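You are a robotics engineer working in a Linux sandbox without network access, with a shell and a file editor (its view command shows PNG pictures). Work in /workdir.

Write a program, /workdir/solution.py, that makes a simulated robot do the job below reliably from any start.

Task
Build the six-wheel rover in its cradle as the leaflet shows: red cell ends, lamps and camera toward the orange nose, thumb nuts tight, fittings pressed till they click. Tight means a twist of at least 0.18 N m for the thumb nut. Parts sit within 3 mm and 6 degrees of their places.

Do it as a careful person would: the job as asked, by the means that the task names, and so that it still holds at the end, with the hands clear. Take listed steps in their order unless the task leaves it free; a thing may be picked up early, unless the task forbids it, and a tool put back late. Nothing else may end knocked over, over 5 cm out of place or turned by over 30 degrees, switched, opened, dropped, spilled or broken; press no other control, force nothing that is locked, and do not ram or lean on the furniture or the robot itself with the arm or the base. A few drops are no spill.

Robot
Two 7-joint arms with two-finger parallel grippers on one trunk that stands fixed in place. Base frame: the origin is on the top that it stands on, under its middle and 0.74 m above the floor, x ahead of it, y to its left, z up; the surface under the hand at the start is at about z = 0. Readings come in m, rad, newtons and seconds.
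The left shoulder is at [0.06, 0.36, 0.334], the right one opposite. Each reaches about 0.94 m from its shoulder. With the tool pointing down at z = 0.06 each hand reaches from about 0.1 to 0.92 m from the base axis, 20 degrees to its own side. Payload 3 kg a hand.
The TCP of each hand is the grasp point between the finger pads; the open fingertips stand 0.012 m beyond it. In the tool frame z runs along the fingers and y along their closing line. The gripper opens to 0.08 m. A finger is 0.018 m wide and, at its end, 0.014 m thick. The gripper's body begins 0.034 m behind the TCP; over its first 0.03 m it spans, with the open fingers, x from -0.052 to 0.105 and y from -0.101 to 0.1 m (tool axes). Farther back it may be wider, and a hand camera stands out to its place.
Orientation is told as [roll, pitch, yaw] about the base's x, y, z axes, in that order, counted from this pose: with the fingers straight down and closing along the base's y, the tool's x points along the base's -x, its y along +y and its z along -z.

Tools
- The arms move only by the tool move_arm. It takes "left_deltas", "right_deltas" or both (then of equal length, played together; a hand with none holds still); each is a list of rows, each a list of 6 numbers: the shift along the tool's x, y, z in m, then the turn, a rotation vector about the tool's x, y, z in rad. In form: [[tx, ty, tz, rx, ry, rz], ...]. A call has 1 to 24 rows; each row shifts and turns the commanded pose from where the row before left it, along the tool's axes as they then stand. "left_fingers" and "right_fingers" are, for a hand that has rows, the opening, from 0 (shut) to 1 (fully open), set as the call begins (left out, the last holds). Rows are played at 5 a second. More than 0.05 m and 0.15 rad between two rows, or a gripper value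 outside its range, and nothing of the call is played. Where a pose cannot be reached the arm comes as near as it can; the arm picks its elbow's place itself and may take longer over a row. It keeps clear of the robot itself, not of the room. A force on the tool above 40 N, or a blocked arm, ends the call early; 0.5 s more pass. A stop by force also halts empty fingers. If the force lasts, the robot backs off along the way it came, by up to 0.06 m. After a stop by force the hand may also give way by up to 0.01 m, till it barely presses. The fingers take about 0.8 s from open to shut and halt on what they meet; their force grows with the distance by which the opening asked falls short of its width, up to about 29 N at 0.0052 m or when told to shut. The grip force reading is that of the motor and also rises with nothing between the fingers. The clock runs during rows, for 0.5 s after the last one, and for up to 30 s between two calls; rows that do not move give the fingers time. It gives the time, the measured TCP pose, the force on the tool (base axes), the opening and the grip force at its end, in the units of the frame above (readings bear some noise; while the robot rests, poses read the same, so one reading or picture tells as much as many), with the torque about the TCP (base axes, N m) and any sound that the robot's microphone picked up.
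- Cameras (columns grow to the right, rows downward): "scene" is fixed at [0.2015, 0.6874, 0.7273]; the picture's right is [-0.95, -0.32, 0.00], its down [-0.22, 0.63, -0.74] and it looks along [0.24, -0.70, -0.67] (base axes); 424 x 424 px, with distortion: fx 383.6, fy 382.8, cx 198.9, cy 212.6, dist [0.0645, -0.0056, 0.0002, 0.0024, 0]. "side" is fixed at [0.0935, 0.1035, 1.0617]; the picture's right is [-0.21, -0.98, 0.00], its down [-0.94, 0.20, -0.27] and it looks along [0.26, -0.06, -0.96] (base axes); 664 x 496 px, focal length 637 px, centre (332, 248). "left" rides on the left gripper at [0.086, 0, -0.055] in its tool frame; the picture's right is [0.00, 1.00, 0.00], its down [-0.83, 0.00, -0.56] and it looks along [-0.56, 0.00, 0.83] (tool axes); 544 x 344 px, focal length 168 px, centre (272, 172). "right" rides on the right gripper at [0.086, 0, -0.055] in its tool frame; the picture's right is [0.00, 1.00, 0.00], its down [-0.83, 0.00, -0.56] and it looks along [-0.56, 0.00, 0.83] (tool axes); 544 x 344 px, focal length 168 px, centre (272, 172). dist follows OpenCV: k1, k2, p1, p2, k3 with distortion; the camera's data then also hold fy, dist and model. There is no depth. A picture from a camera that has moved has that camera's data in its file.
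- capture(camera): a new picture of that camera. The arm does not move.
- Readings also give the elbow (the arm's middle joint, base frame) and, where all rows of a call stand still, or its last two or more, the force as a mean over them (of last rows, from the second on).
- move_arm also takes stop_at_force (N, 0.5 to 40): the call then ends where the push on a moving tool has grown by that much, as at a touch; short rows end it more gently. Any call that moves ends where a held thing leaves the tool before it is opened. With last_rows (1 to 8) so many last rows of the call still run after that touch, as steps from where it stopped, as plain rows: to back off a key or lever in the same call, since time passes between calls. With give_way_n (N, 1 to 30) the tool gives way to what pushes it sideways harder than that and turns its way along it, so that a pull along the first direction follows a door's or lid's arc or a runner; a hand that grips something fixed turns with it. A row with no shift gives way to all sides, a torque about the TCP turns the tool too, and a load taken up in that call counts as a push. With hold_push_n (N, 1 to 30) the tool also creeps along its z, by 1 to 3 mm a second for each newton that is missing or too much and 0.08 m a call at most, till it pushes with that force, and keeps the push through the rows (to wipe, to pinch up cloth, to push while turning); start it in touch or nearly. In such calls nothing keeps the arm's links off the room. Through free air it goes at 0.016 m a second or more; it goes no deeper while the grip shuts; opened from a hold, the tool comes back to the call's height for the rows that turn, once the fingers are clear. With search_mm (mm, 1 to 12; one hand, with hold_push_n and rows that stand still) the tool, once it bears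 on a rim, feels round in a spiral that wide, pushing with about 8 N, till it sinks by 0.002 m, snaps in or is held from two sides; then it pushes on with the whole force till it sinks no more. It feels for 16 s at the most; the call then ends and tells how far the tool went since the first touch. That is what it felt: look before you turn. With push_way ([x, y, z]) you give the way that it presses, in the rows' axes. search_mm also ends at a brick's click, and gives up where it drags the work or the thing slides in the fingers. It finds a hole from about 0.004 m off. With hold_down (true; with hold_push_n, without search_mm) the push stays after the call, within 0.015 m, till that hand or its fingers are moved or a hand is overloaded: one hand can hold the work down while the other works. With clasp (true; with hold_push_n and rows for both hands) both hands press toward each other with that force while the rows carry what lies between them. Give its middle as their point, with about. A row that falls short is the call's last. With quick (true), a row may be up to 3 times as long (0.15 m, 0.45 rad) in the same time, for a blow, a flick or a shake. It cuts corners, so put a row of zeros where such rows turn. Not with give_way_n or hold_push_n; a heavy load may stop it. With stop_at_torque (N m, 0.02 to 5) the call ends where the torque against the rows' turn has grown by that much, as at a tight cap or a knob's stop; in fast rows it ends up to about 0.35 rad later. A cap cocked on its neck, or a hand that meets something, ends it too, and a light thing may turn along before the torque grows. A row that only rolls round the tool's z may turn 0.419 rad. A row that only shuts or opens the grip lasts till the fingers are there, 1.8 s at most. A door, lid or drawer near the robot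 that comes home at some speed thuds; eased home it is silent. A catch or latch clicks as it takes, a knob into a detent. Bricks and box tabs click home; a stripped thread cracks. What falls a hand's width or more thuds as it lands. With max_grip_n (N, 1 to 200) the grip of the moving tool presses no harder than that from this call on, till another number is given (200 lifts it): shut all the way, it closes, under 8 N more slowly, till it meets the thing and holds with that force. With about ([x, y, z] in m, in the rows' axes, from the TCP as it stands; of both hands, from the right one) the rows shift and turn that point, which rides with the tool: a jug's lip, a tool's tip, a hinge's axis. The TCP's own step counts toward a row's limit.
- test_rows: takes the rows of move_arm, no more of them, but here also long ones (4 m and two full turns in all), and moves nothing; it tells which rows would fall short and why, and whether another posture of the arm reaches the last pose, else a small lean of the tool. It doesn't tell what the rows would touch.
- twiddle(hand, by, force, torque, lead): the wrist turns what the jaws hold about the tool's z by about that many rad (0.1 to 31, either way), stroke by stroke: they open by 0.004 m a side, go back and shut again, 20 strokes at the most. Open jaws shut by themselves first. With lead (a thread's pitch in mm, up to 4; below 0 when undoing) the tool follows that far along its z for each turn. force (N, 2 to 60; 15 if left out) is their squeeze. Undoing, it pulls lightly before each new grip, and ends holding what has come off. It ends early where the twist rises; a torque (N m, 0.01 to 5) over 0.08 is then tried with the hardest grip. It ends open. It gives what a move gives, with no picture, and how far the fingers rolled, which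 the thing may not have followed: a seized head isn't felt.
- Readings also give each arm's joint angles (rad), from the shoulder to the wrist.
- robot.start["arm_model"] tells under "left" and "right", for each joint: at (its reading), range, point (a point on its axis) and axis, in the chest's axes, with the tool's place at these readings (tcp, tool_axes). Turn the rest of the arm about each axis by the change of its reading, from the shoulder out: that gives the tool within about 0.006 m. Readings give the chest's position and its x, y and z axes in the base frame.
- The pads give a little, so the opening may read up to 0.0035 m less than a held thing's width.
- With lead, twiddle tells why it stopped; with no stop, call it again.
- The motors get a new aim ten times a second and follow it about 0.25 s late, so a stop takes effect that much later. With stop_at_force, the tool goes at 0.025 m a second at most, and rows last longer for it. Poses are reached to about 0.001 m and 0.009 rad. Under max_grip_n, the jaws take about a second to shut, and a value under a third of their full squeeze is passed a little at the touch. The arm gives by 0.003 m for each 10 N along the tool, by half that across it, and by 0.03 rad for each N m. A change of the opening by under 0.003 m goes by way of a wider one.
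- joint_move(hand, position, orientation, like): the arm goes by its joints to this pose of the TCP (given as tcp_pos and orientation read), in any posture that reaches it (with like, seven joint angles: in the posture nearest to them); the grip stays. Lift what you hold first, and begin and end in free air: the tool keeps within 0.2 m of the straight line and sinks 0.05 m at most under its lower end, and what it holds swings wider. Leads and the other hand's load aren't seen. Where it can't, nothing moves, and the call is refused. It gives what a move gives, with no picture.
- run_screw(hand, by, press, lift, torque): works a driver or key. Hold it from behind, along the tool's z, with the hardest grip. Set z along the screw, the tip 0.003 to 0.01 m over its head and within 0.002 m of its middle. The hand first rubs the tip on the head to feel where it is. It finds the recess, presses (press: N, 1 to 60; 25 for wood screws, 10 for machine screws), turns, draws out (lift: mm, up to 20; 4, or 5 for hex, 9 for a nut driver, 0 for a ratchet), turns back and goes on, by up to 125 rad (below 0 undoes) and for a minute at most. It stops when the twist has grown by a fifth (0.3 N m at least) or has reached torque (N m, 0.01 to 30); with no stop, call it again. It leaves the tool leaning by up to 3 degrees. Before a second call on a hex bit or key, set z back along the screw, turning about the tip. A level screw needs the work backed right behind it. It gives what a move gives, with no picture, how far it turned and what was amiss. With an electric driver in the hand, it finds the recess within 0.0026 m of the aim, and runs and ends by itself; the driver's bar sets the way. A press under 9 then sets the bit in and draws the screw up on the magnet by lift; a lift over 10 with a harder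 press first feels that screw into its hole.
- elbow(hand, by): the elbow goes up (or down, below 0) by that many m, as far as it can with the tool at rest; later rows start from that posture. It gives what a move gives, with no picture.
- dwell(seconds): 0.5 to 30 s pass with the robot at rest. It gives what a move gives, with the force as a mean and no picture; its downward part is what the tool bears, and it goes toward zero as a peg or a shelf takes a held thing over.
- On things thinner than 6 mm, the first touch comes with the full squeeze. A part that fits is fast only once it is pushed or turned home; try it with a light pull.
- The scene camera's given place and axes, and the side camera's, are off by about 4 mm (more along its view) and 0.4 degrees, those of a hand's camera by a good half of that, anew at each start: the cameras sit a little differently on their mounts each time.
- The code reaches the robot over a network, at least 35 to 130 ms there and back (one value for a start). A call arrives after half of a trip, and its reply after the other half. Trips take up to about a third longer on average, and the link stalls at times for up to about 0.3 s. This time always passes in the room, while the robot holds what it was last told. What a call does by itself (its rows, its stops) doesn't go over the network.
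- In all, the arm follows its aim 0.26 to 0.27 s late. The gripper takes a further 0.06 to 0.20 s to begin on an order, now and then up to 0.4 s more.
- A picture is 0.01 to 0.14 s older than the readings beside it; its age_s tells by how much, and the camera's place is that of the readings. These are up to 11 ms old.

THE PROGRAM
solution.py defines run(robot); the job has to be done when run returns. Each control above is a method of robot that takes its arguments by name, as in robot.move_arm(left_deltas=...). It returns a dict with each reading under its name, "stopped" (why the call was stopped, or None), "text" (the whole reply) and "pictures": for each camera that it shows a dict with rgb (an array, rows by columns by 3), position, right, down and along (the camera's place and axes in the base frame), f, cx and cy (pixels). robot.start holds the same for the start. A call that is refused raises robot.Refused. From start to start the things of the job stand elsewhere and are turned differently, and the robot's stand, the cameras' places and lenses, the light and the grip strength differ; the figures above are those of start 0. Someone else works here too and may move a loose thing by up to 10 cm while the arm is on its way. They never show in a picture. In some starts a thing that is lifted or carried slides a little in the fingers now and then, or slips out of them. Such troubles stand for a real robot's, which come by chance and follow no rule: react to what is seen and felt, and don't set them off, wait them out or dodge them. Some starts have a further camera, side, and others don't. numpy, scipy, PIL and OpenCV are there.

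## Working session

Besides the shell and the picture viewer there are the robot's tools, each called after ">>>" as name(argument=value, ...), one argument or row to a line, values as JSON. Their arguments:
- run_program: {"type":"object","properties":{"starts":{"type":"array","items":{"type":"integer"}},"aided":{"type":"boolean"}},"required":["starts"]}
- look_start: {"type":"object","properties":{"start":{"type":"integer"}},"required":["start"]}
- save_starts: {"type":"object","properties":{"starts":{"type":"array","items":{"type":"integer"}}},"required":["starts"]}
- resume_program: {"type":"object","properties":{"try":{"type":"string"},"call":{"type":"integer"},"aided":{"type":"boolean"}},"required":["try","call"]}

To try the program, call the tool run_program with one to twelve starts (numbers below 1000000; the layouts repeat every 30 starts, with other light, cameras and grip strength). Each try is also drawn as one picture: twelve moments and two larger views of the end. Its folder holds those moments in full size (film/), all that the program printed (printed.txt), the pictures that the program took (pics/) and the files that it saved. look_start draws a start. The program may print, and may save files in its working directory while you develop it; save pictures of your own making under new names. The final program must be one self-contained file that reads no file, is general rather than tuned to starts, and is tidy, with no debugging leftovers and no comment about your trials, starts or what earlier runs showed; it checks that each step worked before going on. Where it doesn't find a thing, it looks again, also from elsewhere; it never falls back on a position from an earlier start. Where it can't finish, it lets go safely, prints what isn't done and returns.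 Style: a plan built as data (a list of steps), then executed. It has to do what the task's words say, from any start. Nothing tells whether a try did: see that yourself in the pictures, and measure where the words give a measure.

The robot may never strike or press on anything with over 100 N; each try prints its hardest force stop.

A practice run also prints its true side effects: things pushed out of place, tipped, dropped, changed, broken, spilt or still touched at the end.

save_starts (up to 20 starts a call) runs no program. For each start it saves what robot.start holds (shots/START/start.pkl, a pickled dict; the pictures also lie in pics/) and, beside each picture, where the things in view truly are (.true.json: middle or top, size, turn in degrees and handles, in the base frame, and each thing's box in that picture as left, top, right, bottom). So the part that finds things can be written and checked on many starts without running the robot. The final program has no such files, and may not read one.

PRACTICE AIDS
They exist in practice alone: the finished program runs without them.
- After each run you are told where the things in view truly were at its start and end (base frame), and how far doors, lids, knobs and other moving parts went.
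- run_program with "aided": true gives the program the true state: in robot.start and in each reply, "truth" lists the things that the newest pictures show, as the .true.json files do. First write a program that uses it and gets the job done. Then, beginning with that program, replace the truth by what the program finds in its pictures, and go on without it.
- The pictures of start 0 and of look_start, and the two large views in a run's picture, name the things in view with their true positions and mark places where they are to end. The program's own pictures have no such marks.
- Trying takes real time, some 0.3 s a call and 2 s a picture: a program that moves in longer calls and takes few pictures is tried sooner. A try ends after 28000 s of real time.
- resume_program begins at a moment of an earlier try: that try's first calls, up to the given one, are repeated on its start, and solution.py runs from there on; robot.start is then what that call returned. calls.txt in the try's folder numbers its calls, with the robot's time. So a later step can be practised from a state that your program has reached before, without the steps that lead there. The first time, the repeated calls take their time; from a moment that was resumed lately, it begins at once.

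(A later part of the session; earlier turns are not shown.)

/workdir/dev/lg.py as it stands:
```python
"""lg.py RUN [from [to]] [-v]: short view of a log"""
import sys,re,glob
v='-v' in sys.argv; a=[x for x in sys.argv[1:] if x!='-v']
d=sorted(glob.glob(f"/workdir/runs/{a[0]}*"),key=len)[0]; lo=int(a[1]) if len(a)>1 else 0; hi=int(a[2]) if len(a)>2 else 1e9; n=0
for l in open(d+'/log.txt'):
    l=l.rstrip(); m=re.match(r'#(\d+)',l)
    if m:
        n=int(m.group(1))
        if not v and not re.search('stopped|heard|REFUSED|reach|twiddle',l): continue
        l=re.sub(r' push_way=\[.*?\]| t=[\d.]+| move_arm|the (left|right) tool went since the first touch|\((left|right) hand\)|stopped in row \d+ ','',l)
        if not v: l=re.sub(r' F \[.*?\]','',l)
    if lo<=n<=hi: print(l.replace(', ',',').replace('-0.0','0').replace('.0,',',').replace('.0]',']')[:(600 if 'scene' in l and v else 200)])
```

```bash
cd /workdir && cat src/s9_scene.py src/s2_models.py
```

```text
from s8_finding import *  # SECTION

# ======================================================================================
# What is where.
# ======================================================================================

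WORK_AREA, WHOLE_TABLE = ((-460, -300), (460, 340)), ((-560, -380), (560, 400))
ACCEPTABLE, SURE_LEAD = 0.3, 12     # merit of a guess, and its lead
SURVEY_POINTS = np.array([(110, -170, 10), (350, -130, 10), (350, 60, 10), (320, 225, 10), (130, 130, 10)], float)


class Scene:
    """All that is known to be on the table."""

    def __init__(self, hands):
        self.hands, self.parts, self.missing = hands, [], list(CONTENTS)
        self.doubted = {}   # missing parts that something unknown may only have hidden, and the pictures that belied them
        supports = ground_solids() + furniture_solids() + cradle_solids()
        self.furniture = Body(Shape(supports + leaflet_solids()), pose())
        self.chassis = Body(Shape(chassis_solids()), pose())
        self.robot_shape = Shape(robot_solids([hand.arm.points[0] for hand in hands]))
        self.unseen = [Body(Shape([box('unseen', 470, 330, (0, 100))]), pose())]
        self.floor, self.bare = (Relief().with_bodies([body]) for body in (Body(Shape(supports), pose()), self.furniture))
        self.rooms = {}

    @property
    def robot(self):
        return Body(self.robot_shape, self.hands[0].base)

    def lying(self, *without):
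        """The parts that are in no hand."""
        return [p for p in self.parts if p not in without and all(p is not hand.load for hand in self.hands)]

    def loose(self):
        return [p for p in self.lying() if not p.step]

    def room(self, *without, added=()):
        bodies = [self.chassis, *self.lying(*without), *self.unseen, *added]
        key = b''.join(body.place.tobytes() for body in bodies + [self.robot])
        room = self.rooms.pop(key, None) or Room(self.bare.with_bodies(bodies), [self.robot])
        self.rooms = dict(list(self.rooms.items())[-1:] + [(key, room)])
        return room

    def ground(self, without=None):
        return self.floor.with_bodies([self.chassis, *self.lying(without)]).grown(-1, 0)

    def sight(self, view, without=None):
        return Sight(view, [self.furniture, self.chassis, self.robot, *self.lying(without)])

    def cover(self, view, *without):
        """The inverse depth of all else in a picture."""
        bodies = [body for body in (self.furniture, self.chassis, *self.lying()) if body not in without]
        if view.hand.load:
            bodies.append(Body(view.hand.load.shape, view.tool @ view.hand.held))
        return cv2.dilate(view.draw(bodies)[0], np.ones((3, 3), np.uint8))

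    def rover(self):
        return [self.chassis] + [part for part in self.parts if part.step]

    def carrier(self, step):
        """The body that the step's part is to sit on."""
        return next((part for part in self.rover()[1:] if part.kind is step.on), self.chassis)

    def seat(self, step):
        return self.carrier(step).place @ step.seat

    def on_seat(self, step):
        """The loose parts that take up room of the step's seat."""
        seat = self.seat(step)
        return [part for part in self.loose() if np.linalg.norm((part.middle - seat[:3, 3])[:2]) < part.kind.radius + step.kind.radius + 20
                and Relief().with_bodies([part]).grown(2, 2).clearance(seat[None], step.kind.cloud)[0] < 0]

    def measure_rover(self, step, views):
        """Brings the rover's place up to date by the edges of what the step's part is to sit on."""
        bodies = [self.carrier(step)] + [part for part in self.rover()[1:] if part.step.on is step.on]
        shape = Shape([solid for body in bodies for solid in moved(body.shape.solids, body.place)])
        belief = stiffness_at(self.seat(step), (1, 1, 0.15), (0.05, 0.05, 0.5))
        change, support = fit_edges(Body(shape, pose()), views, [self.cover(v, *bodies) for v in views], belief, (5, 3, 2, 1.5), 3)
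        if support > 0.25:
            for body in self.rover():
                body.place = twist(untwist(change) * (1, 1, 0, 0, 0, 1)) @ body.place

    def height_in_seat(self, part, step, views, heights, least_support):
        """How far the pictures show the part over the step's seat; infinite if it is not in line with that."""
        kind, seat, covers = part.kind, self.seat(step), [self.cover(view, part) for view in views]
        place, support = max((fit_edges(Body(kind.shape, shifted(seat, height * Z)), views, covers, stiffness(1, 2), (5, 4, 3, 2, 1.5))
                              for height in heights), key=lambda fit: fit[1])
        height = (apply(place, kind.middle) - apply(seat, kind.middle))[2]
        shift, turn = kind.apart(shifted(seat, height * Z), place)
        belied = any(self.sight(view, part).belies(Part(kind.shape, place, kind)) for view in views)
        return height if support > least_support and shift < 2.2 and turn < 5 * DEG and not belied else np.inf

    def lose(self, part):
        self.parts.remove(part)
        self.missing = sorted(self.missing + [part.kind], key=CONTENTS.index)

    def find_missing(self, views, low, high):
        """Searches the pictures for all that is missing, between two corners."""
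        sights, wanted = [self.sight(view) for view in views], list(self.missing)
        while wanted and sights:
            part = next((p for p, view in self.doubted.items() if p.kind is wanted[0] and not self.sight(view).belies(p)), None)
            if part is None:
                guess = Finder(sights, self.ground()).search(wanted[0], low, high, self.missing)
                if guess is None or guess.merit < ACCEPTABLE:
                    wanted = [kind for kind in wanted if kind is not wanted[0]]
                    continue
                same = [p for p in self.doubted if p.kind is guess.kind and p.kind.apart(p.place, guess.place) < (4,)]
                part = same[0] if same else Part(guess.kind.shape, guess.place, guess.kind)
                part.place = guess.place
            self.parts.append(part)
            self.missing.remove(part.kind)
            self.doubted = {p: view for p, view in self.doubted.items() if p is not part and p.kind in self.missing}
            if part.kind in wanted:
                wanted.remove(part.kind)
            for sight in sights:
                sight.add([part])


def cradle_in(view, shape):
    """The pose at which the shape best matches a picture from high above, and how well it does (-1 to 1)."""
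    def grid(xs, ys, z):
        return np.stack(np.meshgrid(np.arange(*xs, 3.0), np.arange(*ys, 3.0), [z]), -1)[:, :, 0]

    above, field = grid((-165, 166), (-69, 70), 500), grid((-540, 541), (-540, 541), 30)
    solids = shape.cast(above.reshape(-1, 3), np.tile(-Z, (above[..., 0].size, 1)))[1]
    hues = np.array([[1, -1, 0], [0, 0.6, -0.6], [0, 0.1, 0]], np.float32).T
    tones = np.log([rgb for rgb, *_ in PALETTE.values()] + [PALETTE['grey'][0]]).astype(np.float32) @ hues
    template = cv2.blur(tones[colour_numbers(shape.solids)[solids]].reshape(above.shape), (3, 3))
    logs = np.log(view.rgb + np.float32(12)) @ hues
    logs[~view.free] = plain = np.median(logs[view.free], 0)

    def match(yaw):
        pixels = view.project(field @ rot(Z * yaw * DEG).T)[0].astype(np.float32)
        flat = cv2.remap(logs, pixels[..., 0], pixels[..., 1], cv2.INTER_LINEAR, borderValue=plain.tolist())
        flat += np.random.default_rng(0).normal(0, 0.02, flat.shape).astype(np.float32)
        _, likeness, _, (u, v) = cv2.minMaxLoc(cv2.matchTemplate(flat, template, cv2.TM_CCOEFF_NORMED))
        return likeness, yaw, (field[v, u] - above[0, 0]) * (1, 1, 0)

    _, yaw, _ = max(map(match, range(0, 360, 6)), key=lambda found: found[0])
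    likeness, yaw, origin = max(map(match, yaw + np.arange(-4, 5)), key=lambda found: found[0])
    return pose(r=rot(Z * yaw * DEG)) @ pose(origin), likeness


class Lookout:
    """Takes the hands' cameras round and keeps the scene up to date."""

    def __init__(self, mover, scene):
        self.mover, self.scene, self.hands = mover, scene, scene.hands

    def empty_hands(self):
        return [hand for hand in self.hands if hand.load is None]

    def overview(self, hand, aside=50, ahead=400):
        side = np.sign(hand.arm.points[0, 1])
        self.mover.travel(hand, hand.base @ pose((ahead, aside * side, 300), rot(Y * 0.5) @ TOOL_DOWN))
        return hand.look()

    def find_cradle(self):
        """Makes the cradle the origin of the world."""
        shape = Shape(self.scene.furniture.shape.solids + self.scene.chassis.shape.solids)
        for hand, aside, ahead in ((hand, *at) for at in ((50, 400), (250, 450), (120, 480)) for hand in self.hands):
            cradle, likeness = cradle_in(self.overview(hand, aside, ahead), shape)
            if likeness > 0.65:
                for each in self.hands:
                    each.base = inv(cradle) @ each.base
                return
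        raise Trouble('the cradle with the chassis is not to be seen')

    def calibrate(self, hand):
        """Measures the camera's seat against the chassis, and returns the pictures taken for that."""
        end, views = np.sign(hand.base[0, :3] @ hand.arm.points[0]), [self.overview(hand)]
        tools = np.array([tool_pose((30 * end, 30, 140), 0, 43), tool_pose((20, 0, 135), -83, 6),
                          tool_pose((-40 * end, 20, 135), 0, -6), tool_pose((-20, 0, 135), 83, 6)])
        for tool, cost, joints in zip(tools, *self.mover.posture_cost(hand, self.scene.room(), tools)):
            with noting_trouble():
                if np.isfinite(cost):
                    self.mover.travel(hand, tool, joints)
                    views.append(hand.look())
                else:
                    views.append(self.mover.look_at(PLATE_TOP * Z, 200, [hand], seen_from=[v.eye for v in views], slant=30))
        if calibrate(hand, views, Shape(chassis_solids() + cradle_solids())) < 0.4:
            raise Trouble(f'the {hand.name} camera does not show the chassis where it should')
        return views

    def sweep(self, hand, shift=(0, 0, 0), slant=0):
        """Pictures of the hand's half of the table."""
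        end, views = np.sign(hand.base[0, :3] @ hand.arm.points[0]), []
        for point in (SURVEY_POINTS + shift) * (end, 1, 1):
            with noting_trouble():
                views.append(self.mover.look_at(point, 250, [hand], slant=slant))
        return views

    def survey(self):
        self.find_cradle()
        views = [view for hand in self.hands for view in self.calibrate(hand) + self.sweep(hand)]
        self.scene.find_missing(views, *WORK_AREA)
        if self.scene.missing:
            self.search_table(1)
        self.scene.unseen = []

    def search_table(self, rounds=3):
        """Looks all over the table, each time from elsewhere, till nothing is missing."""
        for shift, slant in (((-30, 40, 0), 20), ((50, -50, 0), 0), ((-90, -60, 0), 35))[:rounds]:
            views = []
            for hand in sorted(self.empty_hands(), key=lambda hand: hand in self.mover.parked):
                views += self.sweep(hand, shift, slant)
                self.review(views)
                self.scene.find_missing(views, *WHOLE_TABLE)
                if not self.scene.missing:
                    return

    def review(self, views):
        """Takes the loose parts that the pictures belie for missing, and returns where they were."""
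        sights = [self.scene.sight(view) for view in views]
        gone = {part: sight.view for part in self.scene.loose() for sight in sights if sight.belies(part)}
        for part in gone:
            self.scene.lose(part)
        self.scene.doubted.update(gone)
        return [part.middle for part in gone]

    def search_round(self, point):
        """Looks for what is missing near the point, and then all over the table."""
        views, point = [], point * (1, 1, 0) + 20 * Z
        for slant in (0, 30, 40, 40):
            with noting_trouble():
                views.append(self.mover.look_at(point, 250, self.empty_hands(), seen_from=[v.eye for v in views], slant=slant))
            if len(views) > 1:
                self.review(views[-2:])
                self.scene.find_missing(views, point[:2] - 170, point[:2] + 170)
            if not self.scene.missing:
                return
        self.search_table()

    def check_rover(self):
        """Looks at the rover from three sides, and searches for the parts that have come off it."""
        views = []
        for _ in range(3):
            with noting_trouble():
                views.append(self.mover.look_at(70 * Z, 260, self.hands, seen_from=[v.eye for v in views], slant=40))
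        sights = [self.scene.sight(view) for view in views]
        for part in self.scene.rover()[1:]:
            if sum(sight.belies(part) for sight in sights) > 1:
                self.scene.lose(part)
        if self.scene.missing:
            self.search_round(np.zeros(3))

    def close_look(self, part, earlier):
        """One more picture of the part from near by, from another side than the earlier ones."""
        slant = 40 if earlier else 15
        return self.mover.look_at(part.middle, 125 + 1.1 * part.kind.radius, self.empty_hands(), part, [v.eye for v in earlier], slant)

    def inspect(self, part):
        """Measures a loose part from near by, from as many sides as it takes.  Returns whether it is still there."""
        views, kind = [], part.kind
        for _ in range(5):
            views.append(self.close_look(part, views))
            gone = self.review(views[-1:])
            if gone:
                self.search_round(np.mean(gone, 0))
            if part not in self.scene.parts:
                return False
            if len(views) > 1:
                finder = Finder([self.scene.sight(view, part) for view in views], self.scene.ground(part))
                poses = np.r_[[part.place], finder.rough(kind, apply(part.place, kind.marker), finder.sights)[0]]
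                guess = finder.best_way_round(kind, poses, finder.sights)
                if guess.merit > ACCEPTABLE:
                    part.place = guess.place
                if guess.merit > CONVINCING - 0.05 * len(views) and guess.lead > SURE_LEAD:
                    break
        if guess.merit > ACCEPTABLE:
            return True
        self.scene.lose(part)
        self.search_round(part.middle)
        return False
from s1_geometry import *  # SECTION

# ======================================================================================
# What the things look like.  The world frame is the cradle's: origin on the table under
# the middle of the chassis, x toward the nose, z up.  A part's own frame has its origin
# in the middle of its foot and, once the part is built in, its x toward the nose.
# ======================================================================================

MAT_TOP, PLATE_TOP, BLOCK_TOP, DECK_FOOT = 10.0, 36.0, 48.0, 63.4
WALL, SHELF_FRONT, SHELF_FOOT, SHELF_TOP = 438.0, 357.0, 360.0, 490.0
BOTH = (1, -1)


def pegs(colour, spots, z):
    return [s for at in spots for s in (rod(colour, 2.45, (z, z + 7), at), rod(colour, (2.45, 1.5), (z + 7, z + 9), at))]


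def holes(spots, z=0.0, radius=3.0):
    return [rod('black', radius, (z - 0.08, z + 0.08), at) for at in spots]


def chassis_solids():
    z = PLATE_TOP
    solids = [box('teal', 104.7, 49.9, (z - 5.5, z))]
    for side, colour in ((1, 'blue'), (-1, 'yellow')):
        solids += pegs(colour, [(x + 9 * e, 36 * side) for x in (-70, 0, 70) for e in BOTH], z)
    for e, colour in ((1, 'orange'), (-1, 'teal')):
        solids += [box(colour, (104.7 * e, 139.8 * e), 24.8, (z - 5.5, BLOCK_TOP)),
                   rod('teal', 7, (z, DECK_FOOT), (96 * e, 0)),
                   rod('steel', 3, (DECK_FOOT, z + 41), (96 * e, 0)),
                   rod('steel', (3, 2), (z + 41, z + 44), (96 * e, 0), sharp=False)]
        solids += pegs(colour, [(128 * e, 14), (128 * e, -14)], BLOCK_TOP)
        solids += [box('teal', (92.2 * e, 99.8 * e), (34.2 * f, 41.8 * f), (z, DECK_FOOT)) for f in BOTH]
        for x in (18 * e, 62 * e):
            solids += [box('black', (x - 2.5, x + 2.5), 12.2, (z, z + 4), sharp=False)]
            solids += [box('black', (x - 2.5, x + 2.5), (9.5 * f, 12.2 * f), (z, z + 8.3)) for f in BOTH]
    for x, colour in ((74.3, 'red'), (-5.6, 'red'), (5.6, 'steel'), (-74.3, 'steel')):
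        solids += [box(colour, (x - 0.6, x + 0.6), 6, (z, z + 15), sharp=False)]
    return solids


def cradle_solids():
    solids = [box('wood', 139.8, 47.9, (MAT_TOP, PLATE_TOP - 5.5))]
    return solids + [box('wood', (32.1 * e, 37.9 * e), (50.6 * f, 56.4 * f), (MAT_TOP, PLATE_TOP))
                     for e in BOTH for f in BOTH]


def ground_solids():
    return [box('table', 645, (-500, WALL), (-30, 0), sharp=False),
            box('grey', 380, (-125, 195), (0, MAT_TOP), sharp=False)]


def furniture_solids():
    """The rails, battens and pins on the mat, the leaflet on its stand behind it, the bin and the cloth at its ends."""
    solids = [box('wood', (175.2 * e, 374.8 * e), (-37.8, -12.2), (MAT_TOP, 26.5)) for e in BOTH]
    solids += [box('wood', (65 * e, 75 * e), (110, 180), (MAT_TOP, 18), sharp=False) for e in BOTH]
    solids += [box('wood', (x - 4, x + 4), (y - 2, y + 2), (MAT_TOP, 15), sharp=False)
               for x in (-337, -293, -242, -198) for y in (54.5, 74)]
    solids += [box('stand', 210, (209, 398), (0, 4), sharp=False), box('stand', 140, (300, 380), (4, 150), sharp=False),
               box('bin', (-642, -402), (-115, 195), (0, 91), sharp=False), box('cloth', (450, 630), (-35, 210), (0, 2), sharp=False)]
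    return solids + leaflet_solids(140)


def leaflet_solids(half_width=210):
    """The leaflet's board; its ends overhang the stand."""
    return moved([box('paper', half_width, (0, 297), (-3, 0))], pose((0, 208.8, 7.6), rot(60 * DEG * X)))


def robot_solids(shoulders):
    """The feet of the arms and the pole between them, in the robot's base frame."""
    solids = [rod('robot', 50, (0, 60), sharp=False), rod('robot', 42, (60, 330), (-10, 0), sharp=False)]
    for x, y, z in shoulders:
        solids += [box('robot', (x - 154, x + 30), (y - 95, y + 95), (0, 60), sharp=False),
                   rod('robot', 74, (0, 140), (x, y), sharp=False), rod('robot', 62, (140, z + 60), (x, y), sharp=False)]
    return solids


def wheel_solids(colour):
    return [box(colour, 16.8, 12.8, (0, 23.8)), box('white', 9, 7.1, (23.8, 23.9)),
            rod('black', 28.4, (17, 35), (0, 11.3), 1), rod('mint', 17.8, (35, 36.3), (0, 11.3), 1),
            rod('black', 4, (12.8, 17), (0, 11.3), 1, sharp=False)] + holes([(9, 0), (-9, 0)])


def cell_solids():
    return [rod('green', 9, (-32, 20), (0, 9), 0), rod('red', 8.9, (20, 32), (0, 9), 0)]


def bumper_solids():
    return [box('black', 8.8, 27.8, (0, 15.8)), box('red', 6, 25, (15.8, 16))]


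def lamp_solids():
    return ([box('cream', 8.85, 27.85, (0, 17.7))] + holes([(0, 14), (0, -14)])
            + [s for y in (-17, 0, 17) for s in (rod('steel', 3.5, (8.85, 11.2), (y, 9.7), 0, sharp=False),
                                                 rod('yellow', 4.7, (11.2, 12.9), (y, 9.7), 0))])


def deck_solids():
    return ([box('cream', 112, 47, (0, 4)), box('orange', 29.6, 11.7, (4, 25.7)),
             rod('cream', 14.4, (4, 11.2), (60, -27)), rod('cream', 12.2, (11.2, 11.25), (60, -27)),
             box('orange', (16, 27), (-35.5, -26), (4, 4.05), sharp=False)]
            + holes([(96, 0), (-96, 0)], 4, 3.4) + pegs('orange', [(14, 0), (-14, 0)], 25.7)
            + pegs('cream', [(56, 28), (68, 28), (-64, 29.5), (-64, -30)], 4))


def nut_solids():
    return [rod('orange', 12.2, (4, 13.8)), rod('orange', 7, (0, 4))] + holes([(0, 0)], 13.8) + holes([(0, 0)])


def canister_solids():
    return [rod('steel', 11.6, (0, 26)), rod('red', 12.3, (26, 32.5))]


def panel_solids():
    return [box('black', 22.7, 11.5, (0, 13)), box('white', 37.6, 27.7, (13, 20)), box('navy', 35, 25.2, (20, 20.1))]


def mast_solids():
    return ([box('cream', 11.9, 8.9, (0, 11)), box('cream', 5.7, 5.7, (11, 78)), box('cream', 10.9, 7.9, (78, 81))]
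            + pegs('cream', [(6, 0), (-6, 0)], 81) + holes([(6, 0), (-6, 0)]))


def whip_solids():
    return [rod('black', 9, (0, 20)), rod('black', 2, (20, 70)), rod('red', 3.4, (70, 77), sharp=False)]


def dish_solids():
    return [rod('white', 9.8, (0, 20)), rod('white', 4.5, (20, 25), sharp=False),
            rod('white', (9, 21), (25, 33), sharp=False), rod('white', 21.2, (33, 35.3)),
            rod('white', 1.5, (35.3, 43), sharp=False), rod('white', 3, (43, 45), sharp=False)] + holes([(0, 0)])


def camera_solids():
    return ([box('teal', 11.9, 20.9, (0, 21.6))] + holes([(6, 0), (-6, 0)])
            + [s for f in BOTH for s in (rod('cream', 7.2, (11.9, 16), (10.5 * f, 12), 0),
                                         rod('black', 4.8, (16, 16.1), (10.5 * f, 12), 0))])


def finger_solids(opening):
    """Both fingers in the tool frame."""
    h = opening / 2
    return [box('hand', half, (h * e, (h + thick) * e), zs) for e in BOTH
            for half, thick, zs in ((9, 14.5, (-5, 12)), (9.5, 21, (-16, -5)), (10.5, 26.5, (-36, -16)))]


def palm_solids():
    """The gripper's body with the camera, in the tool frame."""
    return [box('hand', 21, 101, (-50, -34)), box('hand', 32, 103, (-110, -50)), box('hand', (-52, -30), 17, (-90, -42)),
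            box('hand', (68, 105), 18, (-78, -38)), box('hand', (30, 90), 15, (-110, -58))]
```

```bash
cd /workdir && python dev/lg.py 038_start29 380 400 | cut -c1-260; echo ......; python dev/lg.py 038_start29 515 545 | cut -c1-300
```

```text
  route via 2
  route via 1
#386 joint_move REFUSED it found no way there; nothing moved
#387 left=12 -> [-162.8,-22.6,152.2] op 36.3 left hand out of reach,approached as far as the arm can: row 12 (row 12: the arm would meet the robot's body; short by 0.015 m and 0.087 rad)
!! Going on without that: the left hand did not arrive (left hand out of reach,approached as far as the arm can: row 12 (row 12: the arm would meet the robot's body; short by 0.015 m and 0.087 rad)).
  route via 1
#390 joint_move  -> [-109.7,118.2,558] op 36.3 stopped : the arm was blocked (arm near the robot's body); the commanded pose is now the measured one
!! Going on without that: the left hand was stopped (stopped (left hand): the arm was blocked (arm near the robot's body); the commanded pose is now the measured one).
  route via 1
#393 joint_move REFUSED it found no way there; nothing moved
  lose lamp bar [27,-168,20] review
  scene + [] missing ['lamp bar','bumper']
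#396 joint_move REFUSED it found no way there; nothing moved
  scene + [] missing ['lamp bar','bumper']
  route via 1
......
  route via 1
  route via 1
#522 joint_move REFUSED it found no way there; nothing moved
#523 right=24 -> [-36.2,65.4,418.8] op 0.0 right hand out of reach,approached as far as the arm can: row 13 (row 13: the arm would meet the robot's body; short by 0.025 m and 0.105 rad)
!! Going on without that: the right hand did not arrive (right hand out of reach,approached as far as the arm can: row 13 (row 13: the arm would meet the robot's body; short by 0.025 m and 0.105 rad))
#524 joint_move REFUSED it found no way there; nothing moved
#525 right=9 -> [-35.9,65.4,418.9] op 0.0 right hand out of reach,approached as far as the arm can: row 1 (row 1: the arm would meet the robot's body; short by 0.024 m and 0.14 rad)
!! Going on without that: the right hand did not arrive (right hand out of reach,approached as far as the arm can: row 1 (row 1: the arm would meet the robot's body; short by 0.024 m and 0.14 rad)).
#526 joint_move REFUSED it found no way there; nothing moved
#527 right=9 -> [-35.9,65.4,418.9] op 0.0 right hand out of reach,approached as far as the arm can: row 1 (row 1: the arm would meet the robot's body; short by 0.023 m and 0.14 rad)
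!! Going on without that: the right hand did not arrive (right hand out of reach,approached as far as the arm can: row 1 (row 1: the arm would meet the robot's body; short by 0.023 m and 0.14 rad)).
!! Going on without that: no camera gets to look there.
#528 joint_move REFUSED it found no way there; nothing moved
#529 right=9 -> [-35.9,65.4,418.9] op 0.0 right hand out of reach,approached as far as the arm can: row 1 (row 1: the arm would meet the robot's body; short by 0.023 m and 0.14 rad)
!! Going on without that: the right hand did not arrive (right hand out of reach,approached as far as the arm can: row 1 (row 1: the arm would meet the robot's body; short by 0.023 m and 0.14 rad)).
#530 joint_move REFUSED it found no way there; nothing moved
#531 right=9 -> [-35.9,65.4,418.9] op 0.0 right hand out of reach,approached as far as the arm can: row 1 (row 1: the arm would meet the robot's body; short by 0.025 m and 0.14 rad)
!! Going on without that: the right hand did not arrive (right hand out of reach,approached as far as the arm can: row 1 (row 1: the arm would meet the robot's body; short by 0.025 m and 0.14 rad)).
#532 joint_move REFUSED it found no way there; nothing moved
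#533 right=9 -> [-35.9,65.4,418.9] op 0.0 right hand out of reach,approached as far as the arm can: row 1 (row 1: the arm would meet the robot's body; short by 0.022 m and 0.14 rad)
!! Going on without that: the right hand did not arrive (right hand out of reach,approached as far as the arm can: row 1 (row 1: the arm would meet the robot's body; short by 0.022 m and 0.14 rad)).
!! Going on without that: no camera gets to look there.
#534 joint_move REFUSED it found no way there; nothing moved
#535 right=9 -> [-35.9,65.4,418.9] op 0.0 right hand out of reach,approached as far as the arm can: row 1 (row 1: the arm would meet the robot's body; short by 0.024 m and 0.14 rad)
!! Going on without that: the right hand did not arrive (right hand out of reach,approached as far as the arm can: row 1 (row 1: the arm would meet the robot's body; short by 0.024 m and 0.14 rad)).
#536 joint_move REFUSED it found no way there; nothing moved
#537 right=9 -> [-35.9,65.4,418.9] op 0.0 right hand out of reach,approached as far as the arm can: row 1 (row 1: the arm would meet the robot's body; short by 0.024 m and 0.14 rad)
!! Going on without that: the right hand did not arrive (right hand out of reach,approached as far as the arm can: row 1 (row 1: the arm would meet the robot's body; short by 0.024 m and 0.14 rad)).
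#538 joint_move REFUSED it found no way there; nothing moved
#539 right=9 -> [-35.9,65.4,418.9] op 0.0 right hand out of reach,approached as far as the arm can: row 1 (row 1: the arm would meet the robot's body; short by 0.024 m and 0.14 rad)
!! Going on without that: the right hand did not arrive (right hand out of reach,approached as far as the arm can: row 1 (row 1: the arm would meet the robot's body; short by 0.024 m and 0.14 rad)).
!! Going on without that: no camera gets to look there.
```

```bash
cd /workdir && cat dev/harness.py | head -150; cat dev/lg.py; cat dev/ana.py | head -60; ls dev
```

```text
"""development harness: logs, snapshots, resume"""
import sys,re,os,json,pickle,builtins,traceback,resource,io; sys.path[:0]=['/workdir/src','/workdir/dev']
os.environ['OMP_NUM_THREADS']=os.environ['OPENBLAS_NUM_THREADS']='1'
import s12_job,s11_handling,s9_scene,s8_finding,s10_planning
from s12_job import *
from rec import *
np.set_printoptions(suppress=True,precision=2,linewidth=200)
KINDS=list(dict.fromkeys(CONTENTS))
def shared(robot): return [robot]+KINDS+[k.shape for k in KINDS]+PLAN
def dump(obj,robot,path):
    ids={id(o):i for i,o in enumerate(shared(robot))}
    class P(pickle.Pickler):
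        def persistent_id(s,o): return ids.get(id(o))
    P(open(path,'wb')).dump(obj)
def restore(robot,path):
    class U(pickle.Unpickler):
        def persistent_load(s,i): return shared(robot)[i]
    job=U(open(path,'rb')).load(); sc=job.scene; new=Scene(job.hands); sc.bare,sc.floor,sc.furniture=new.bare,new.floor,new.furniture; return job
def snapshot(job,rb):
    sc=job.scene; bare,floor,rooms=sc.bare,sc.floor,sc.rooms; sc.bare,sc.floor,sc.rooms=None,None,{}
    dump(job,rb,f'snap_{rb.n}.pkl'); sc.bare,sc.floor,sc.rooms=bare,floor,rooms
I=lambda v:np.round(v).astype(int).tolist()
tl=lambda T:np.arccos(-T[2,2].clip(-1,1))/DEG
def tw(T): return (untwist(T)/[1,1,1,DEG,DEG,DEG]).round(1).tolist()
def watch(cls,name,before=None,after=None):
    fn=getattr(cls,name)
    def w(*a,**k):
        if before: before(*a,**k)
        r=fn(*a,**k)
        if after: after(r,*a,**k)
        return r
    setattr(cls,name,w)
def instrument(rb):
    say=rb.say
    def fitlog(r,body,views,*a,**k):
        who=sys._getframe(2).f_code.co_name.replace('<genexpr>','seat'); P=views[-1].tool if who=='fitted' else pose(apply(body.place,body.shape.centres.mean(0)))
        say('  fit',who,'sup %.2f'%r[1],tw(inv(P)@r[0]@inv(body.place)@P))
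    watch(s11_handling,'fit_edges',after=fitlog)
    watch(Job,'advance',before=lambda j,st:(snapshot(j,rb),say(f'== #{rb.n} {st} cpu {time.process_time():.0f}')))
    watch(Finder,'best_way_round',after=lambda g,*a:sys._getframe(2).f_code.co_name=='inspect' and say('  guess',g.kind.name,I(apply(g.place,g.kind.middle)),'up',g.place[2,:3].round(2),'m %.2f s %.2f lead %.0f'%(g.match,g.support,min(g.lead,999))))
    def pre(sc,*a): rb.had=list(sc.parts)
    watch(Scene,'find_missing',before=pre,after=lambda r,sc,*a:say('  scene +',[(p.kind.name,I(p.middle)) for p in sc.parts if p not in rb.had],'missing',[k.name for k in sc.missing]))
    watch(Scene,'lose',before=lambda sc,p:say('  lose',p.kind.name,I(p.middle),sys._getframe(2).f_code.co_name))
    ch=lambda c:f'{c.hand.name} c={c.cost:.2f} tilt {tl(c.tool):.0f} w={c.width:.1f} g={I((inv(c.place)@c.tool)[:3,3])} at {I(c.place[:3,3])} up {c.place[2,:3].round(2)}'
    watch(Handler,'take',before=lambda s,p,c:say('> take',p.kind.name,ch(c)))
    watch(Handler,'put_down',before=lambda s,h,c:say('> put',ch(c)))
    watch(Handler,'shove',before=lambda s,p,c:say('> shove',p.kind.name,ch(c),I(c.stroke)))
    watch(Handler,'offer',before=lambda s,h,st,c:say('> offer',ch(c)))
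    watch(s9_scene,'fit_edges',after=fitlog)
    watch(Scene,'height_in_seat',after=lambda r,*a,**k:say('  height %.1f'%r))
    watch(Mover,'route',after=lambda r,m,h,*a:len(r)>2 and say('  route via',len(r)-2))
    def ins(s,h,st,tool,*a): rb.goal=(h,tool); say('> insert from',(h.pose-tool)[:3,3].round(1))
    watch(Handler,'insert',before=ins,after=lambda r,*a:setattr(rb,'goal',None))
    rb.goal=None
    watch(Hand,'move',after=lambda r,h,*a,**k:rb.goal and say('  rel',(h.pose-rb.goal[1])[:3,3].round(1),'F',h.force.round(1),'T',h.torque.round(2)))
    watch(Handler,'tighten',after=lambda r,s,h,tool:say('  tight',r,(h.pose-tool)[:3,3].round(1)))
def make(resume=None,until=None):
    def run(robot):
        rb=Rec(robot); out=builtins.print; instrument(rb); notes=[]
        def quiet(*a,**k):
            if 'file' in k: return out(*a,**k)
            rb.say('!!',*a); notes.append(' '.join(map(str,a)))
        builtins.print=quiet
        try:
            if resume:
                d,n=resume; job=restore(rb,f'/workdir/runs/{d}/snap_{n}.pkl'); rb.n=n
                for h in job.hands:
                    if 'left_tcp_pos' in robot.start: h.note(robot.start)
                if until: del PLAN[len(PLAN)-len(job.not_done())+until:]
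                try: job.build()
                except Trouble as t: print('Giving up',t)
                if not until: job.finish()
            else: s12_job.run(rb)
        except Exception: rb.say(traceback.format_exc()); notes.append('CRASH '+traceback.format_exc().strip().split('\n')[-1])
        finally: builtins.print=out
        done=sum(n.startswith('Done') for n in notes); rest=[n for n in notes if not n.startswith(('Done','Not done'))]
        msg=f'done {done} troubles {len(rest)} t={rb.t:.0f} cpu {time.process_time():.0f} mem {resource.getrusage(0).ru_maxrss//1024} '+(rest[-1][:100] if rest and done<19 else '')
        rb.say('END',msg); print(msg)
    return run
"""lg.py RUN [from [to]] [-v]: short view of a log"""
import sys,re,glob
v='-v' in sys.argv; a=[x for x in sys.argv[1:] if x!='-v']
d=sorted(glob.glob(f"/workdir/runs/{a[0]}*"),key=len)[0]; lo=int(a[1]) if len(a)>1 else 0; hi=int(a[2]) if len(a)>2 else 1e9; n=0
for l in open(d+'/log.txt'):
    l=l.rstrip(); m=re.match(r'#(\d+)',l)
    if m:
        n=int(m.group(1))
        if not v and not re.search('stopped|heard|REFUSED|reach|twiddle',l): continue
        l=re.sub(r' push_way=\[.*?\]| t=[\d.]+| move_arm|the (left|right) tool went since the first touch|\((left|right) hand\)|stopped in row \d+ ','',l)
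        if not v: l=re.sub(r' F \[.*?\]','',l)
    if lo<=n<=hi: print(l.replace(', ',',').replace('-0.0','0').replace('.0,',',').replace('.0]',']')[:(600 if 'scene' in l and v else 200)])
"""views of a harness run, with the calibration of its snapshots"""
from off import *
import harness
from harness import *
def load_run(run,at=None):
    d=sorted(glob.glob(f"/workdir/runs/{run}*"),key=len)[0]; C=calls(d); snaps=sorted(int(f.split('_')[-1][:-4]) for f in glob.glob(d+'/snap_*.pkl'))
    n=max([s for s in snaps if at is None or s<=at] or snaps[:1])
    class Rb: Refused=Exception
    job=restore(Rb,f'{d}/snap_{n}.pkl'); H={h.name:h for h in job.hands}; first=int(re.search(r'^#(\d+)',open(d+'/log.txt').read(),re.M).group(1))-1
    def view(k):
        for name,kw,r in C[1:k-first+1]:
            if not isinstance(r,str) and name not in('capture','test_rows'):
                for h in H.values(): h.note(r)
        return View(H[kw['camera']],r['pictures'][kw['camera']])
    return job,view,[k+first for k,c in enumerate(C) if c[0]=='capture'],{k+first:c for k,c in enumerate(C)}
def raw(v): return u8(v)
__pycache__
all.sh
ana.py
at.py
ba.py
base.py
build.py
cal11.pkl
chassis.pkl
data.py
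dead.py
det.py
e1.py
e2.py
e3.py
e4.py
e5.py
e6.py
e7.py
ed.py
exp.py
fit_chassis.py
fit_parts.py
harness.py
ins.py
kin.py
lg.py
mfit.py
off.py
pal.py
plan.py
plans.sh
rec.py
replay.py
room.py
show.py
sm.py
stub.py
survey.py
t10.py
t11.py
t12.py
t13.py
t14.py
t15.py
t16.py
t17.py
t18.py
t19.py
t2.py
t20.py
t21.py
t22.py
t23.py
t24.py
t25.py
t26.py
t27.py
t28.py
t29.py
t3.py
t30.py
t31.py
t32.py
t33.py
t34.py
t35.py
t36.py
t37.py
t4.py
t5.py
t6.py
t7.py
t8.py
t9.py
why.py
```

```bash
cd /workdir && python dev/lg.py 038_start29 508 523 -v | cut -c1-330; grep -n "^5[12][0-9]" runs/038_start29/calls.txt | cut -c1-250 | head -20
```

```text
#508 joint_move  -> [469.8,115.8,142.5] F [0.1,0.5,0.2] op 36.3
#509 pic 153 left
  scene + [('bumper',[-181,-413,21])] missing []
#510 joint_move  -> [136.2,1.3,92.6] F [-0.4,1,-1.1] op 36.3
#511 left=1 -> [134.8,1.8,79.4] F [1,-0.5,-0.8] op 36.3
#512 pic 154 left
  lose bumper [-181,-413,21] review
#513 left=1 -> [135.7,1.3,93.2] F [0.2,0.8,-0.3] op 36.3
  route via 2
#514 joint_move  -> [139.3,115.7,320.3] F [0.1,0,0.4] op 36.3
#515 joint_move  -> [-90.8,191.6,265.8] F [-0.7,1.3,0.4] op 36.3
#516 joint_move  -> [-170.1,81.3,186.6] F [0.6,-0.6,0.1] op 36.3
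#517 pic 155 left
  route via 1
#518 joint_move  -> [-249.8,81.4,365.9] F [0.4,-0.1,1.2] op 36.3
#519 joint_move  -> [179.3,68.6,494.6] F [0.1,0.5,-0.6] op 36.3
#520 joint_move  -> [240.9,359.6,563.9] F [0.3,-0.8,0.5] op 36.3
  route via 1
#521 joint_move  -> [218.8,-57.6,506.4] F [-1.7,0.5,0.3] op 0.0
#522 joint_move REFUSED it found no way there; nothing moved
#523 right=24 -> [-36.2,65.4,418.8] F [-0.3,-1.1,-0.4] op 0.0 right hand out of reach,approached as far as the arm can: row 13 (row 13: the arm would meet the robot's body; short by 0.025 m and 0.105 
!! Going on without that: the right hand did not arrive (right hand out of reach,approached as far as the arm can: row 13 (row 13: the arm would meet the robot's body; short by 0.025 m and 0.105 rad))
510:510 803.1 s joint_move
511:511 805.4 s joint_move
512:512 807.2 s joint_move
513:513 807.3 s capture
514:514 808.9 s joint_move
515:515 812.0 s joint_move
516:516 814.8 s joint_move
517:517 817.5 s joint_move
518:518 822.2 s move_arm
519:519 823.0 s move_arm
520:520 824.0 s move_arm
521:521 824.9 s move_arm
522:522 825.7 s move_arm
523:523 826.6 s move_arm
524:524 827.5 s move_arm
525:525 828.4 s move_arm
526:526 829.3 s move_arm
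527:527 832.6 s joint_move
528:528 832.7 s capture
529:529 835.3 s joint_move
```

```bash
cd /workdir && python dev/lg.py 038_start29 255 510 | grep -v "route via\|  fit \|REFUSED" | cut -c1-210 | head -120
```

```text
  height 1.0
!! Done: step 3,blue wheel at x = 0 mm.
== #256 step 4,yellow wheel at x = 70 mm cpu 65
  guess lamp bar [176,-139,16] up [0.06 0.24 0.97] m 1.00 s 0.78 lead 92
> take lamp bar left c=3.58 tilt 46 w=17.7 g=[0,16,14] at [176,-137,7] up [0.06 0.24 0.97]
#269 left=2 stop_at_force=5.0 -> [186.7,-265.7,36.4] op 36.3 : force
!! In step 4,yellow wheel at x = 70 mm: the fingers did not get down to the lamp bar.
== #271 step 4,yellow wheel at x = 70 mm cpu 66
  guess lamp bar [177,-139,16] up [0.1  0.23 0.97] m 1.00 s 0.83 lead 53
> take lamp bar left c=3.94 tilt 47 w=17.7 g=[0,8,14] at [177,-136,7] up [0.1  0.23 0.97]
#285 left=2 stop_at_force=5.0 -> [179,-268.1,34.2] op 36.3 : force
!! In step 4,yellow wheel at x = 70 mm: the fingers did not get down to the lamp bar.
== #287 step 4,yellow wheel at x = 70 mm cpu 67
  guess lamp bar [177,-139,16] up [0.1  0.23 0.97] m 1.00 s 0.87 lead 52
> take lamp bar left c=4.47 tilt 47 w=17.7 g=[0,8,14] at [177,-136,7] up [0.1  0.23 0.97]
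#301 left=2 stop_at_force=5.0 -> [176,-267.8,33.5] op 36.3 : force
!! In step 4,yellow wheel at x = 70 mm: the fingers did not get down to the lamp bar.
== #303 step 4,yellow wheel at x = 70 mm cpu 68
  guess lamp bar [177,-139,16] up [0.09 0.24 0.97] m 1.00 s 0.92 lead 53
> take lamp bar left c=4.83 tilt 46 w=17.7 g=[0,16,14] at [177,-137,7] up [0.09 0.24 0.97]
> put left c=2.33 tilt 39 w=17.7 g=[0,17,15] at [27,-165,10] up [0.   0.36 0.93]
#324 left=2 stop_at_force=3 -> [144.5,-126.6,31.7] op 17.8 : force
== #326 step 4,yellow wheel at x = 70 mm cpu 70
  guess yellow wheel [-212,18,33] up [0.06 0.46 0.88] m 0.96 s 0.69 lead 421
> take yellow wheel left c=1.02 tilt 32 w=18.0 g=[22,26,37] at [-214,13,17] up [0.06 0.46 0.88]
> offer left c=0.56 tilt 20 w=18.0 g=[23,26,36] at [70,-37,36] up [0. 0. 1.]
> insert from [-1.  -0.2 20.9]
#349 left=11 stop_at_force=7.0 -> [237.7,-145.9,72.7] op 19.4 heard: snap | : force
  rel [ 0.6 -0.1  0.4] F [ 0.4 -0.3  0. ] T [ 0.08 07 02]
  height -0.3
!! Done: step 4,yellow wheel at x = 70 mm.
== #352 step 4,yellow wheel at x = -70 mm cpu 72
  guess yellow wheel [-326,-112,38] up [-0.17  0.01  0.99] m 0.98 s 0.87 lead 706
> take yellow wheel left c=3.03 tilt 40 w=18.0 g=[-27,26,37] at [-320,-102,27] up [-0.17  0.01  0.99]
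> offer left c=1.46 tilt 50 w=18.0 g=[-26,26,37] at [-71,-36,36] up [0. 0. 1.]
> insert from [-0.6 -0.3 21.8]
#374 left=11 stop_at_force=7.0 -> [237.3,-56.2,73.5] op 19.0 heard: snap | : force
  rel [-0.3  0.5  0.5] F [0.2 1.9 0.8] T [-0.13  0.05 -0.1 ]
  height -0.3
!! Done: step 4,yellow wheel at x = -70 mm.
== #377 step 4,yellow wheel at x = 0 mm cpu 74
  lose bumper [-171,-393,24] review
#387 left=12 -> [-162.8,-22.6,152.2] op 36.3 left hand out of reach,approached as far as the arm can: row 12 (row 12: the arm would meet the robot's body; short by 0.015 m and 0.087 rad)
!! Going on without that: the left hand did not arrive (left hand out of reach,approached as far as the arm can: row 12 (row 12: the arm would meet the robot's body; short by 0.015 m and 0.087 rad)).
#390 joint_move  -> [-109.7,118.2,558] op 36.3 stopped : the arm was blocked (arm near the robot's body); the commanded pose is now the measured one
!! Going on without that: the left hand was stopped (stopped (left hand): the arm was blocked (arm near the robot's body); the commanded pose is now the measured one).
  lose lamp bar [27,-168,20] review
  scene + [] missing ['lamp bar','bumper']
  scene + [] missing ['lamp bar','bumper']
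  scene + [] missing ['lamp bar','bumper']
  scene + [('lamp bar',[26,-173,9])] missing ['bumper']
  scene + [] missing ['bumper']
  scene + [] missing ['bumper']
  scene + [] missing ['bumper']
  scene + [] missing ['bumper']
  scene + [] missing ['bumper']
  guess yellow wheel [-164,-209,28] up [-0.89 01 -0.46] m 1.00 s 0.75 lead 518
> take yellow wheel right c=4.35 tilt 8 w=18.0 g=[-28,26,-12] at [-177,-201,34] up [-0.89 01 -0.46]
> put right c=2.96 tilt 20 w=18.0 g=[-29,26,-12] at [-193,-158,28] up [-1.  0. -0.]
#479 joint_move  -> [97.9,50.4,142.4] op 0.0 stopped : the held thing left the tool; the commanded pose is now the measured one
!! In step 4,yellow wheel at x = 0 mm: the right hand was stopped (stopped (right hand): the held thing left the tool; the commanded pose is now the measured one).
== #479 step 4,yellow wheel at x = 0 mm cpu 96
  lose yellow wheel [-165,-210,28] unload
  scene + [('yellow wheel',[-174,-206,25])] missing ['bumper']
  scene + [] missing ['bumper']
  scene + [] missing ['bumper']
  scene + [] missing ['bumper']
  scene + [('bumper',[-181,-413,21])] missing []
```

```bash
cd /workdir && ls runs/038_start29 | grep -v snap; cat runs/038_start29/printed.txt | tail -5; cat dev/rec.py
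```

```text
calls.pkl
calls.txt
film
film.png
log.txt
pics
printed.txt
solution.py
done 8 troubles 131 t=1146 cpu 185 mem 376 Giving up: step 5, bumper at x = -128 mm does not succeed.
"""development recorder: logs every call with its reply"""
import pickle,time,os,sys,numpy as np
STD=('left_','right_','chest','time_s','left joints','right joints')
def extra(r): return ' | '.join(l for l in r['text'].split('\n') if not l.startswith(STD+('stops so far',))).replace('the force on the tool changed by as much as was asked; the commanded pose now lies on the row\'s line, as far along as the tool got','force')
class Rec:
    def __init__(s,robot,verbose=True):
        s.robot=robot; s.start=robot.start; s.Refused=robot.Refused; s.f=open('calls.pkl','wb'); s.n=0; s.npic=0; s.log=open('log.txt','w',buffering=1); s.t0=time.time(); s.t=0
        pickle.dump(('start',{},robot.start),s.f)
    def say(s,*a): print(*a,file=s.log)
    def __getattr__(s,name):
        fn=getattr(s.robot,name)
        def call(**kw):
            s.n+=1
            try: r=fn(**kw)
            except s.Refused as e:
                pickle.dump((name,kw,str(e)),s.f); s.say(f'#{s.n} {name} REFUSED',e); raise
            pickle.dump((name,kw,r),s.f); s.f.flush(); s.last=r
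            if name=='capture': s.say(f'#{s.n} pic {s.npic}',kw['camera']); s.npic+=1; return r
            if name=='test_rows': s.say(f'#{s.n} test',r['text'][:200].replace('\n',' | ')); return r
            s.t=r['time_s']; h=kw.get('hand') or ('left' if 'left_deltas' in kw else 'right' if 'right_deltas' in kw else getattr(s,'h','left')); s.h=h
            o=' '.join(f'{k}={len(v) if k.endswith("deltas") else np.round(v,3).tolist()}' for k,v in kw.items() if k not in('hand','like','position','orientation'))
            s.say(f'#{s.n} t={r["time_s"]} {name} {o.replace("_deltas","").replace(h+"_fingers","f")} ->',np.round(np.array(r[h+'_tcp_pos'])*1000,1).tolist(),'F',r[h+'_ft_force'],'op %.1f'%(1000*r[h+'_opening']),extra(r))
            return r
        return call
def calls(d):
    f=open(d+'/calls.pkl','rb'); out=[]
    while True:
        try: out.append(pickle.load(f))
        except (EOFError,pickle.UnpicklingError): return out
```

```bash
cd /workdir && grep -n "scene +" runs/038_start29/log.txt | head -3 | cut -c1-900; sed -n 60,200p dev/ana.py; cat dev/off.py | head -60; cat dev/sm.py
```

```text
55:  scene + [('deck', [0, 145, 37]), ('blue wheel', [60, -101, 39]), ('blue wheel', [310, -89, 39]), ('blue wheel', [348, -2, 39]), ('yellow wheel', [-165, -210, 29]), ('yellow wheel', [-212, 18, 33]), ('yellow wheel', [-326, -112, 38]), ('cell', [-23, -94, 19]), ('cell', [-298, 114, 19]), ('solar panel', [364, 121, 20]), ('camera', [181, 99, 21]), ('thumb nut', [-156, 133, 17]), ('thumb nut', [-372, 129, 17]), ('dish', [354, 215, 23]), ('lamp bar', [177, -139, 16]), ('mast', [180, 150, 55]), ('canister', [-313, 219, 12]), ('whip', [-221, 144, 48])] missing ['bumper']
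66:  scene + [] missing ['bumper']
78:  scene + [('bumper', [-171, -393, 24])] missing []
"""offline helpers: recorded pictures as Views"""
import sys,glob,pickle,time,json; sys.path[:0]=['/workdir/src','/workdir/tools','/workdir/dev']
from s3_vision import *
np.set_printoptions(suppress=True,precision=2,linewidth=160)
def rd_pose(r,h): return pose(1000*np.array(r[h+'_tcp_pos']),Rotation.from_euler('xyz',r[h+'_orientation']).as_matrix()@TOOL_DOWN)
def pic_pose(p): return pose(1000*np.array(p['position']),rot(rotvec(np.stack([p['right'],p['down'],p['along']],1))))
class H:
    def __init__(s,name,n):
        st=pickle.load(open(f'/workdir/shots/{n%30}/start.pkl','rb'))
        s.name=name; s.opening=80; s.mount_error=pose(); s.base=pose()
def station(n):
    T=[t for c in('side','scene','left','right') for t in json.load(open(f'/workdir/shots/{n%30}/pics/000_{c}.true.json'))['things'] if t['name']=='camera mast'][0]['centre']
    return pose((T[0]*1000-150,T[1]*1000+180,0),rot(-90*DEG*Z))
def load(run):
    d=glob.glob(f'/workdir/runs/{run}')[0]; n=int(d.split('start')[-1])
    S=pickle.load(open(d+'/shots.pkl','rb')); hands={h:H(h,n) for h in('left','right')}
    for h in hands.values():
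        h.base=inv(station(n))
        M=[untwist(inv(rd_pose(s['read'],h.name))@pic_pose(s['pic'])) for s in S if s['cam']==h.name]
        if M:
            h.mount=pose((85.65,0,-54.5),twist(np.median(M,0))[:3,:3])
            h.camera_bias=np.median([(pic_pose(s['pic'])-rd_pose(s['read'],h.name)@h.mount)[:3,3] for s in S if s['cam']==h.name],0)
    V=[]
    for s in S:
        h=hands[s['cam']]; h.opening=1000*s['read'][h.name+'_opening']; v=View(h,s['pic']); v.tag=s['tag']; v.joints=np.array(s['read'][h.name+'_joint angles']); v.truth=s.get('truth'); V.append(v)
    return n,hands,V
def u8(v): return (255*(v.rgb/255.)**0.8).astype(np.uint8)
def over(v,bodies,sc=2,step=2.):
    im=cv2.resize(u8(v),None,fx=sc,fy=sc,interpolation=cv2.INTER_CUBIC)
    near,_=v.draw(bodies); near=cv2.erode(near,np.ones((3,3)))
    for b in bodies:
        eye=apply(inv(b.place),v.camera[:3,3]); 
        if not any(s.sharp for s in b.shape.solids): continue
        P=apply(b.place,b.shape.outline(eye,step)[0]); uv,z=v.project(P)
        k=(z>10)&(v.read(near,uv)*(z-1.5)<1); uv=np.rint((uv[k]+0.5)*sc-0.5).astype(int); uv=uv[(uv>=0).all(1)&(uv<im.shape[1::-1]).all(1)]
        im[uv[:,1],uv[:,0]]=(255,255,0)
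    return im
def zoom(v,c,half,n=240,bodies=(),step=None):
    C=v.camera; d=unit(c-C[:3,3]); D=np.linalg.norm(c-C[:3,3]); up=Z if abs(d[2])<0.97 else Y
    r=unit(np.cross(d,up)); dn=np.cross(d,r); g=(np.arange(n)-(n-1)/2)/(n/2)*half
    uv=v.project(c+g[None,:,None]*r+g[:,None,None]*dn)[0].astype(np.float32)
    im=cv2.remap(u8(v),uv[...,0],uv[...,1],cv2.INTER_CUBIC)
    for b in bodies:
        eye=apply(inv(b.place),C[:3,3]); P=np.concatenate([s.outline(eye,step or half/20)[0] for s in b.shape.solids])
        P=P[b.shape.cast(eye,unit(P-eye))[0]>np.linalg.norm(P-eye,axis=1)-0.8]; q=apply(b.place,P)-C[:3,3]
        uv=np.rint(np.c_[q@r,q@dn]/(q@d)[:,None]*D/half*n/2+(n-1)/2).astype(int); uv=uv[(uv>=0).all(1)&(uv<n).all(1)]
        im[uv[:,1],uv[:,0]]=(255,255,0)
    return im
def label(im,t): cv2.putText(im,str(t),(3,14),0,0.45,(255,0,255),1); return im
def save(rows,name='a'):
    rows=[r for r in rows if len(r)]
    W=max(sum(i.shape[1] for i in r) for r in rows)
    cv2.imwrite(f'/workdir/v/{name}.png',np.vstack([np.pad(np.hstack(r),((0,0),(0,W-sum(i.shape[1] for i in r)),(0,0))) for r in rows])[:,:,::-1])
def grid(ims,cols,name='a'): save([ims[i:i+cols] for i in range(0,len(ims),cols)],name)
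def calib(hands,V,tags=('high','cal'),show=True):
    sh=Shape(chassis_solids()+cradle_solids())
    for h in hands.values():
        vs=[v for v in V if v.hand is h and v.tag in tags]; t=time.time(); b=h.base
        s=calibrate(h,vs,sh); x=untwist(h.mount_error); y=untwist(b@inv(h.base))
        if show: print(h.name,'sup %.2f'%s,'mount',x[:3],x[3:]/DEG,'station',y[:3],y[3:]/DEG,'%.1fs'%(time.time()-t))
"""sm.py RUN: one line of troubles per try"""
import sys,glob,re
for d in sorted(glob.glob(f'/workdir/runs/{sys.argv[1]}_*')):
    n=0; out=[]
    for l in open(d+'/log.txt'):
        m=re.match(r'#(\d+)',l); n=int(m.group(1)) if m else n
        if l.startswith('!!') and not l.startswith(('!! Done','!! Not done')): out.append(f'  #{n} '+re.sub(r'In step \d+, | at x = | mm|; the commanded.*|stopped \(\w+ hand\): |Going on without that: ',' ',l[3:].strip())[:130])
        elif m and re.search(r'heard: (?!snap( \||$))',l): out.append(f'  #{n} '+l[l.index('heard'):].strip()[:40])
        elif l.startswith(('END','Traceback','> shove')): out.append(f'  #{n} '+l.strip()[:110])
    print(d.split('/')[-1]); print('\n'.join(out if len(out)<16 else out[:11]+['  ...']+out[-4:]))
```

>>> look_start(
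  start=29,
)

```text
time_s: 0.0
left_tcp_pos: [0.6118, 0.0117, 0.2948]
left_orientation: [0.0, 0.0, 0.0]
left_ft_force: [0.6, 0.2, -0.2]
left_wrist_torque: [-0.01, 0.01, -0.01]
left_opening: 0.0801
left_gripper_force: 0.0
left_joint angles: [0.483, 0.349, 0.091, 1.695, -0.035, 1.1, 0.585]
left_elbow: [0.2208, 0.2695, 0.6043]
right_tcp_pos: [0.5419, -0.4391, 0.286]
right_orientation: [0.0, 0.0, 0.0]
right_ft_force: [-0.1, -0.7, -0.6]
right_wrist_torque: [-0.01, -0.02, 0.0]
right_opening: 0.0798
right_gripper_force: 0.1
right_joint angles: [-0.169, -0.12, 0.007, 2.335, 0.002, 0.927, -0.164]
right_elbow: [0.1001, -0.3701, 0.6575]
chest position: [-0.0, -0.0, 0.3339]
chest axes: [[1.0, 0.0, 0.0], [0.0, 1.0, 0.0], [0.0, 0.0, 1.0]]
pictures: runs/039_start29/pics/000_scene.png, runs/039_start29/pics/000_right.png, runs/039_start29/pics/000_left.png, runs/039_start29/pics/000_side.png
```

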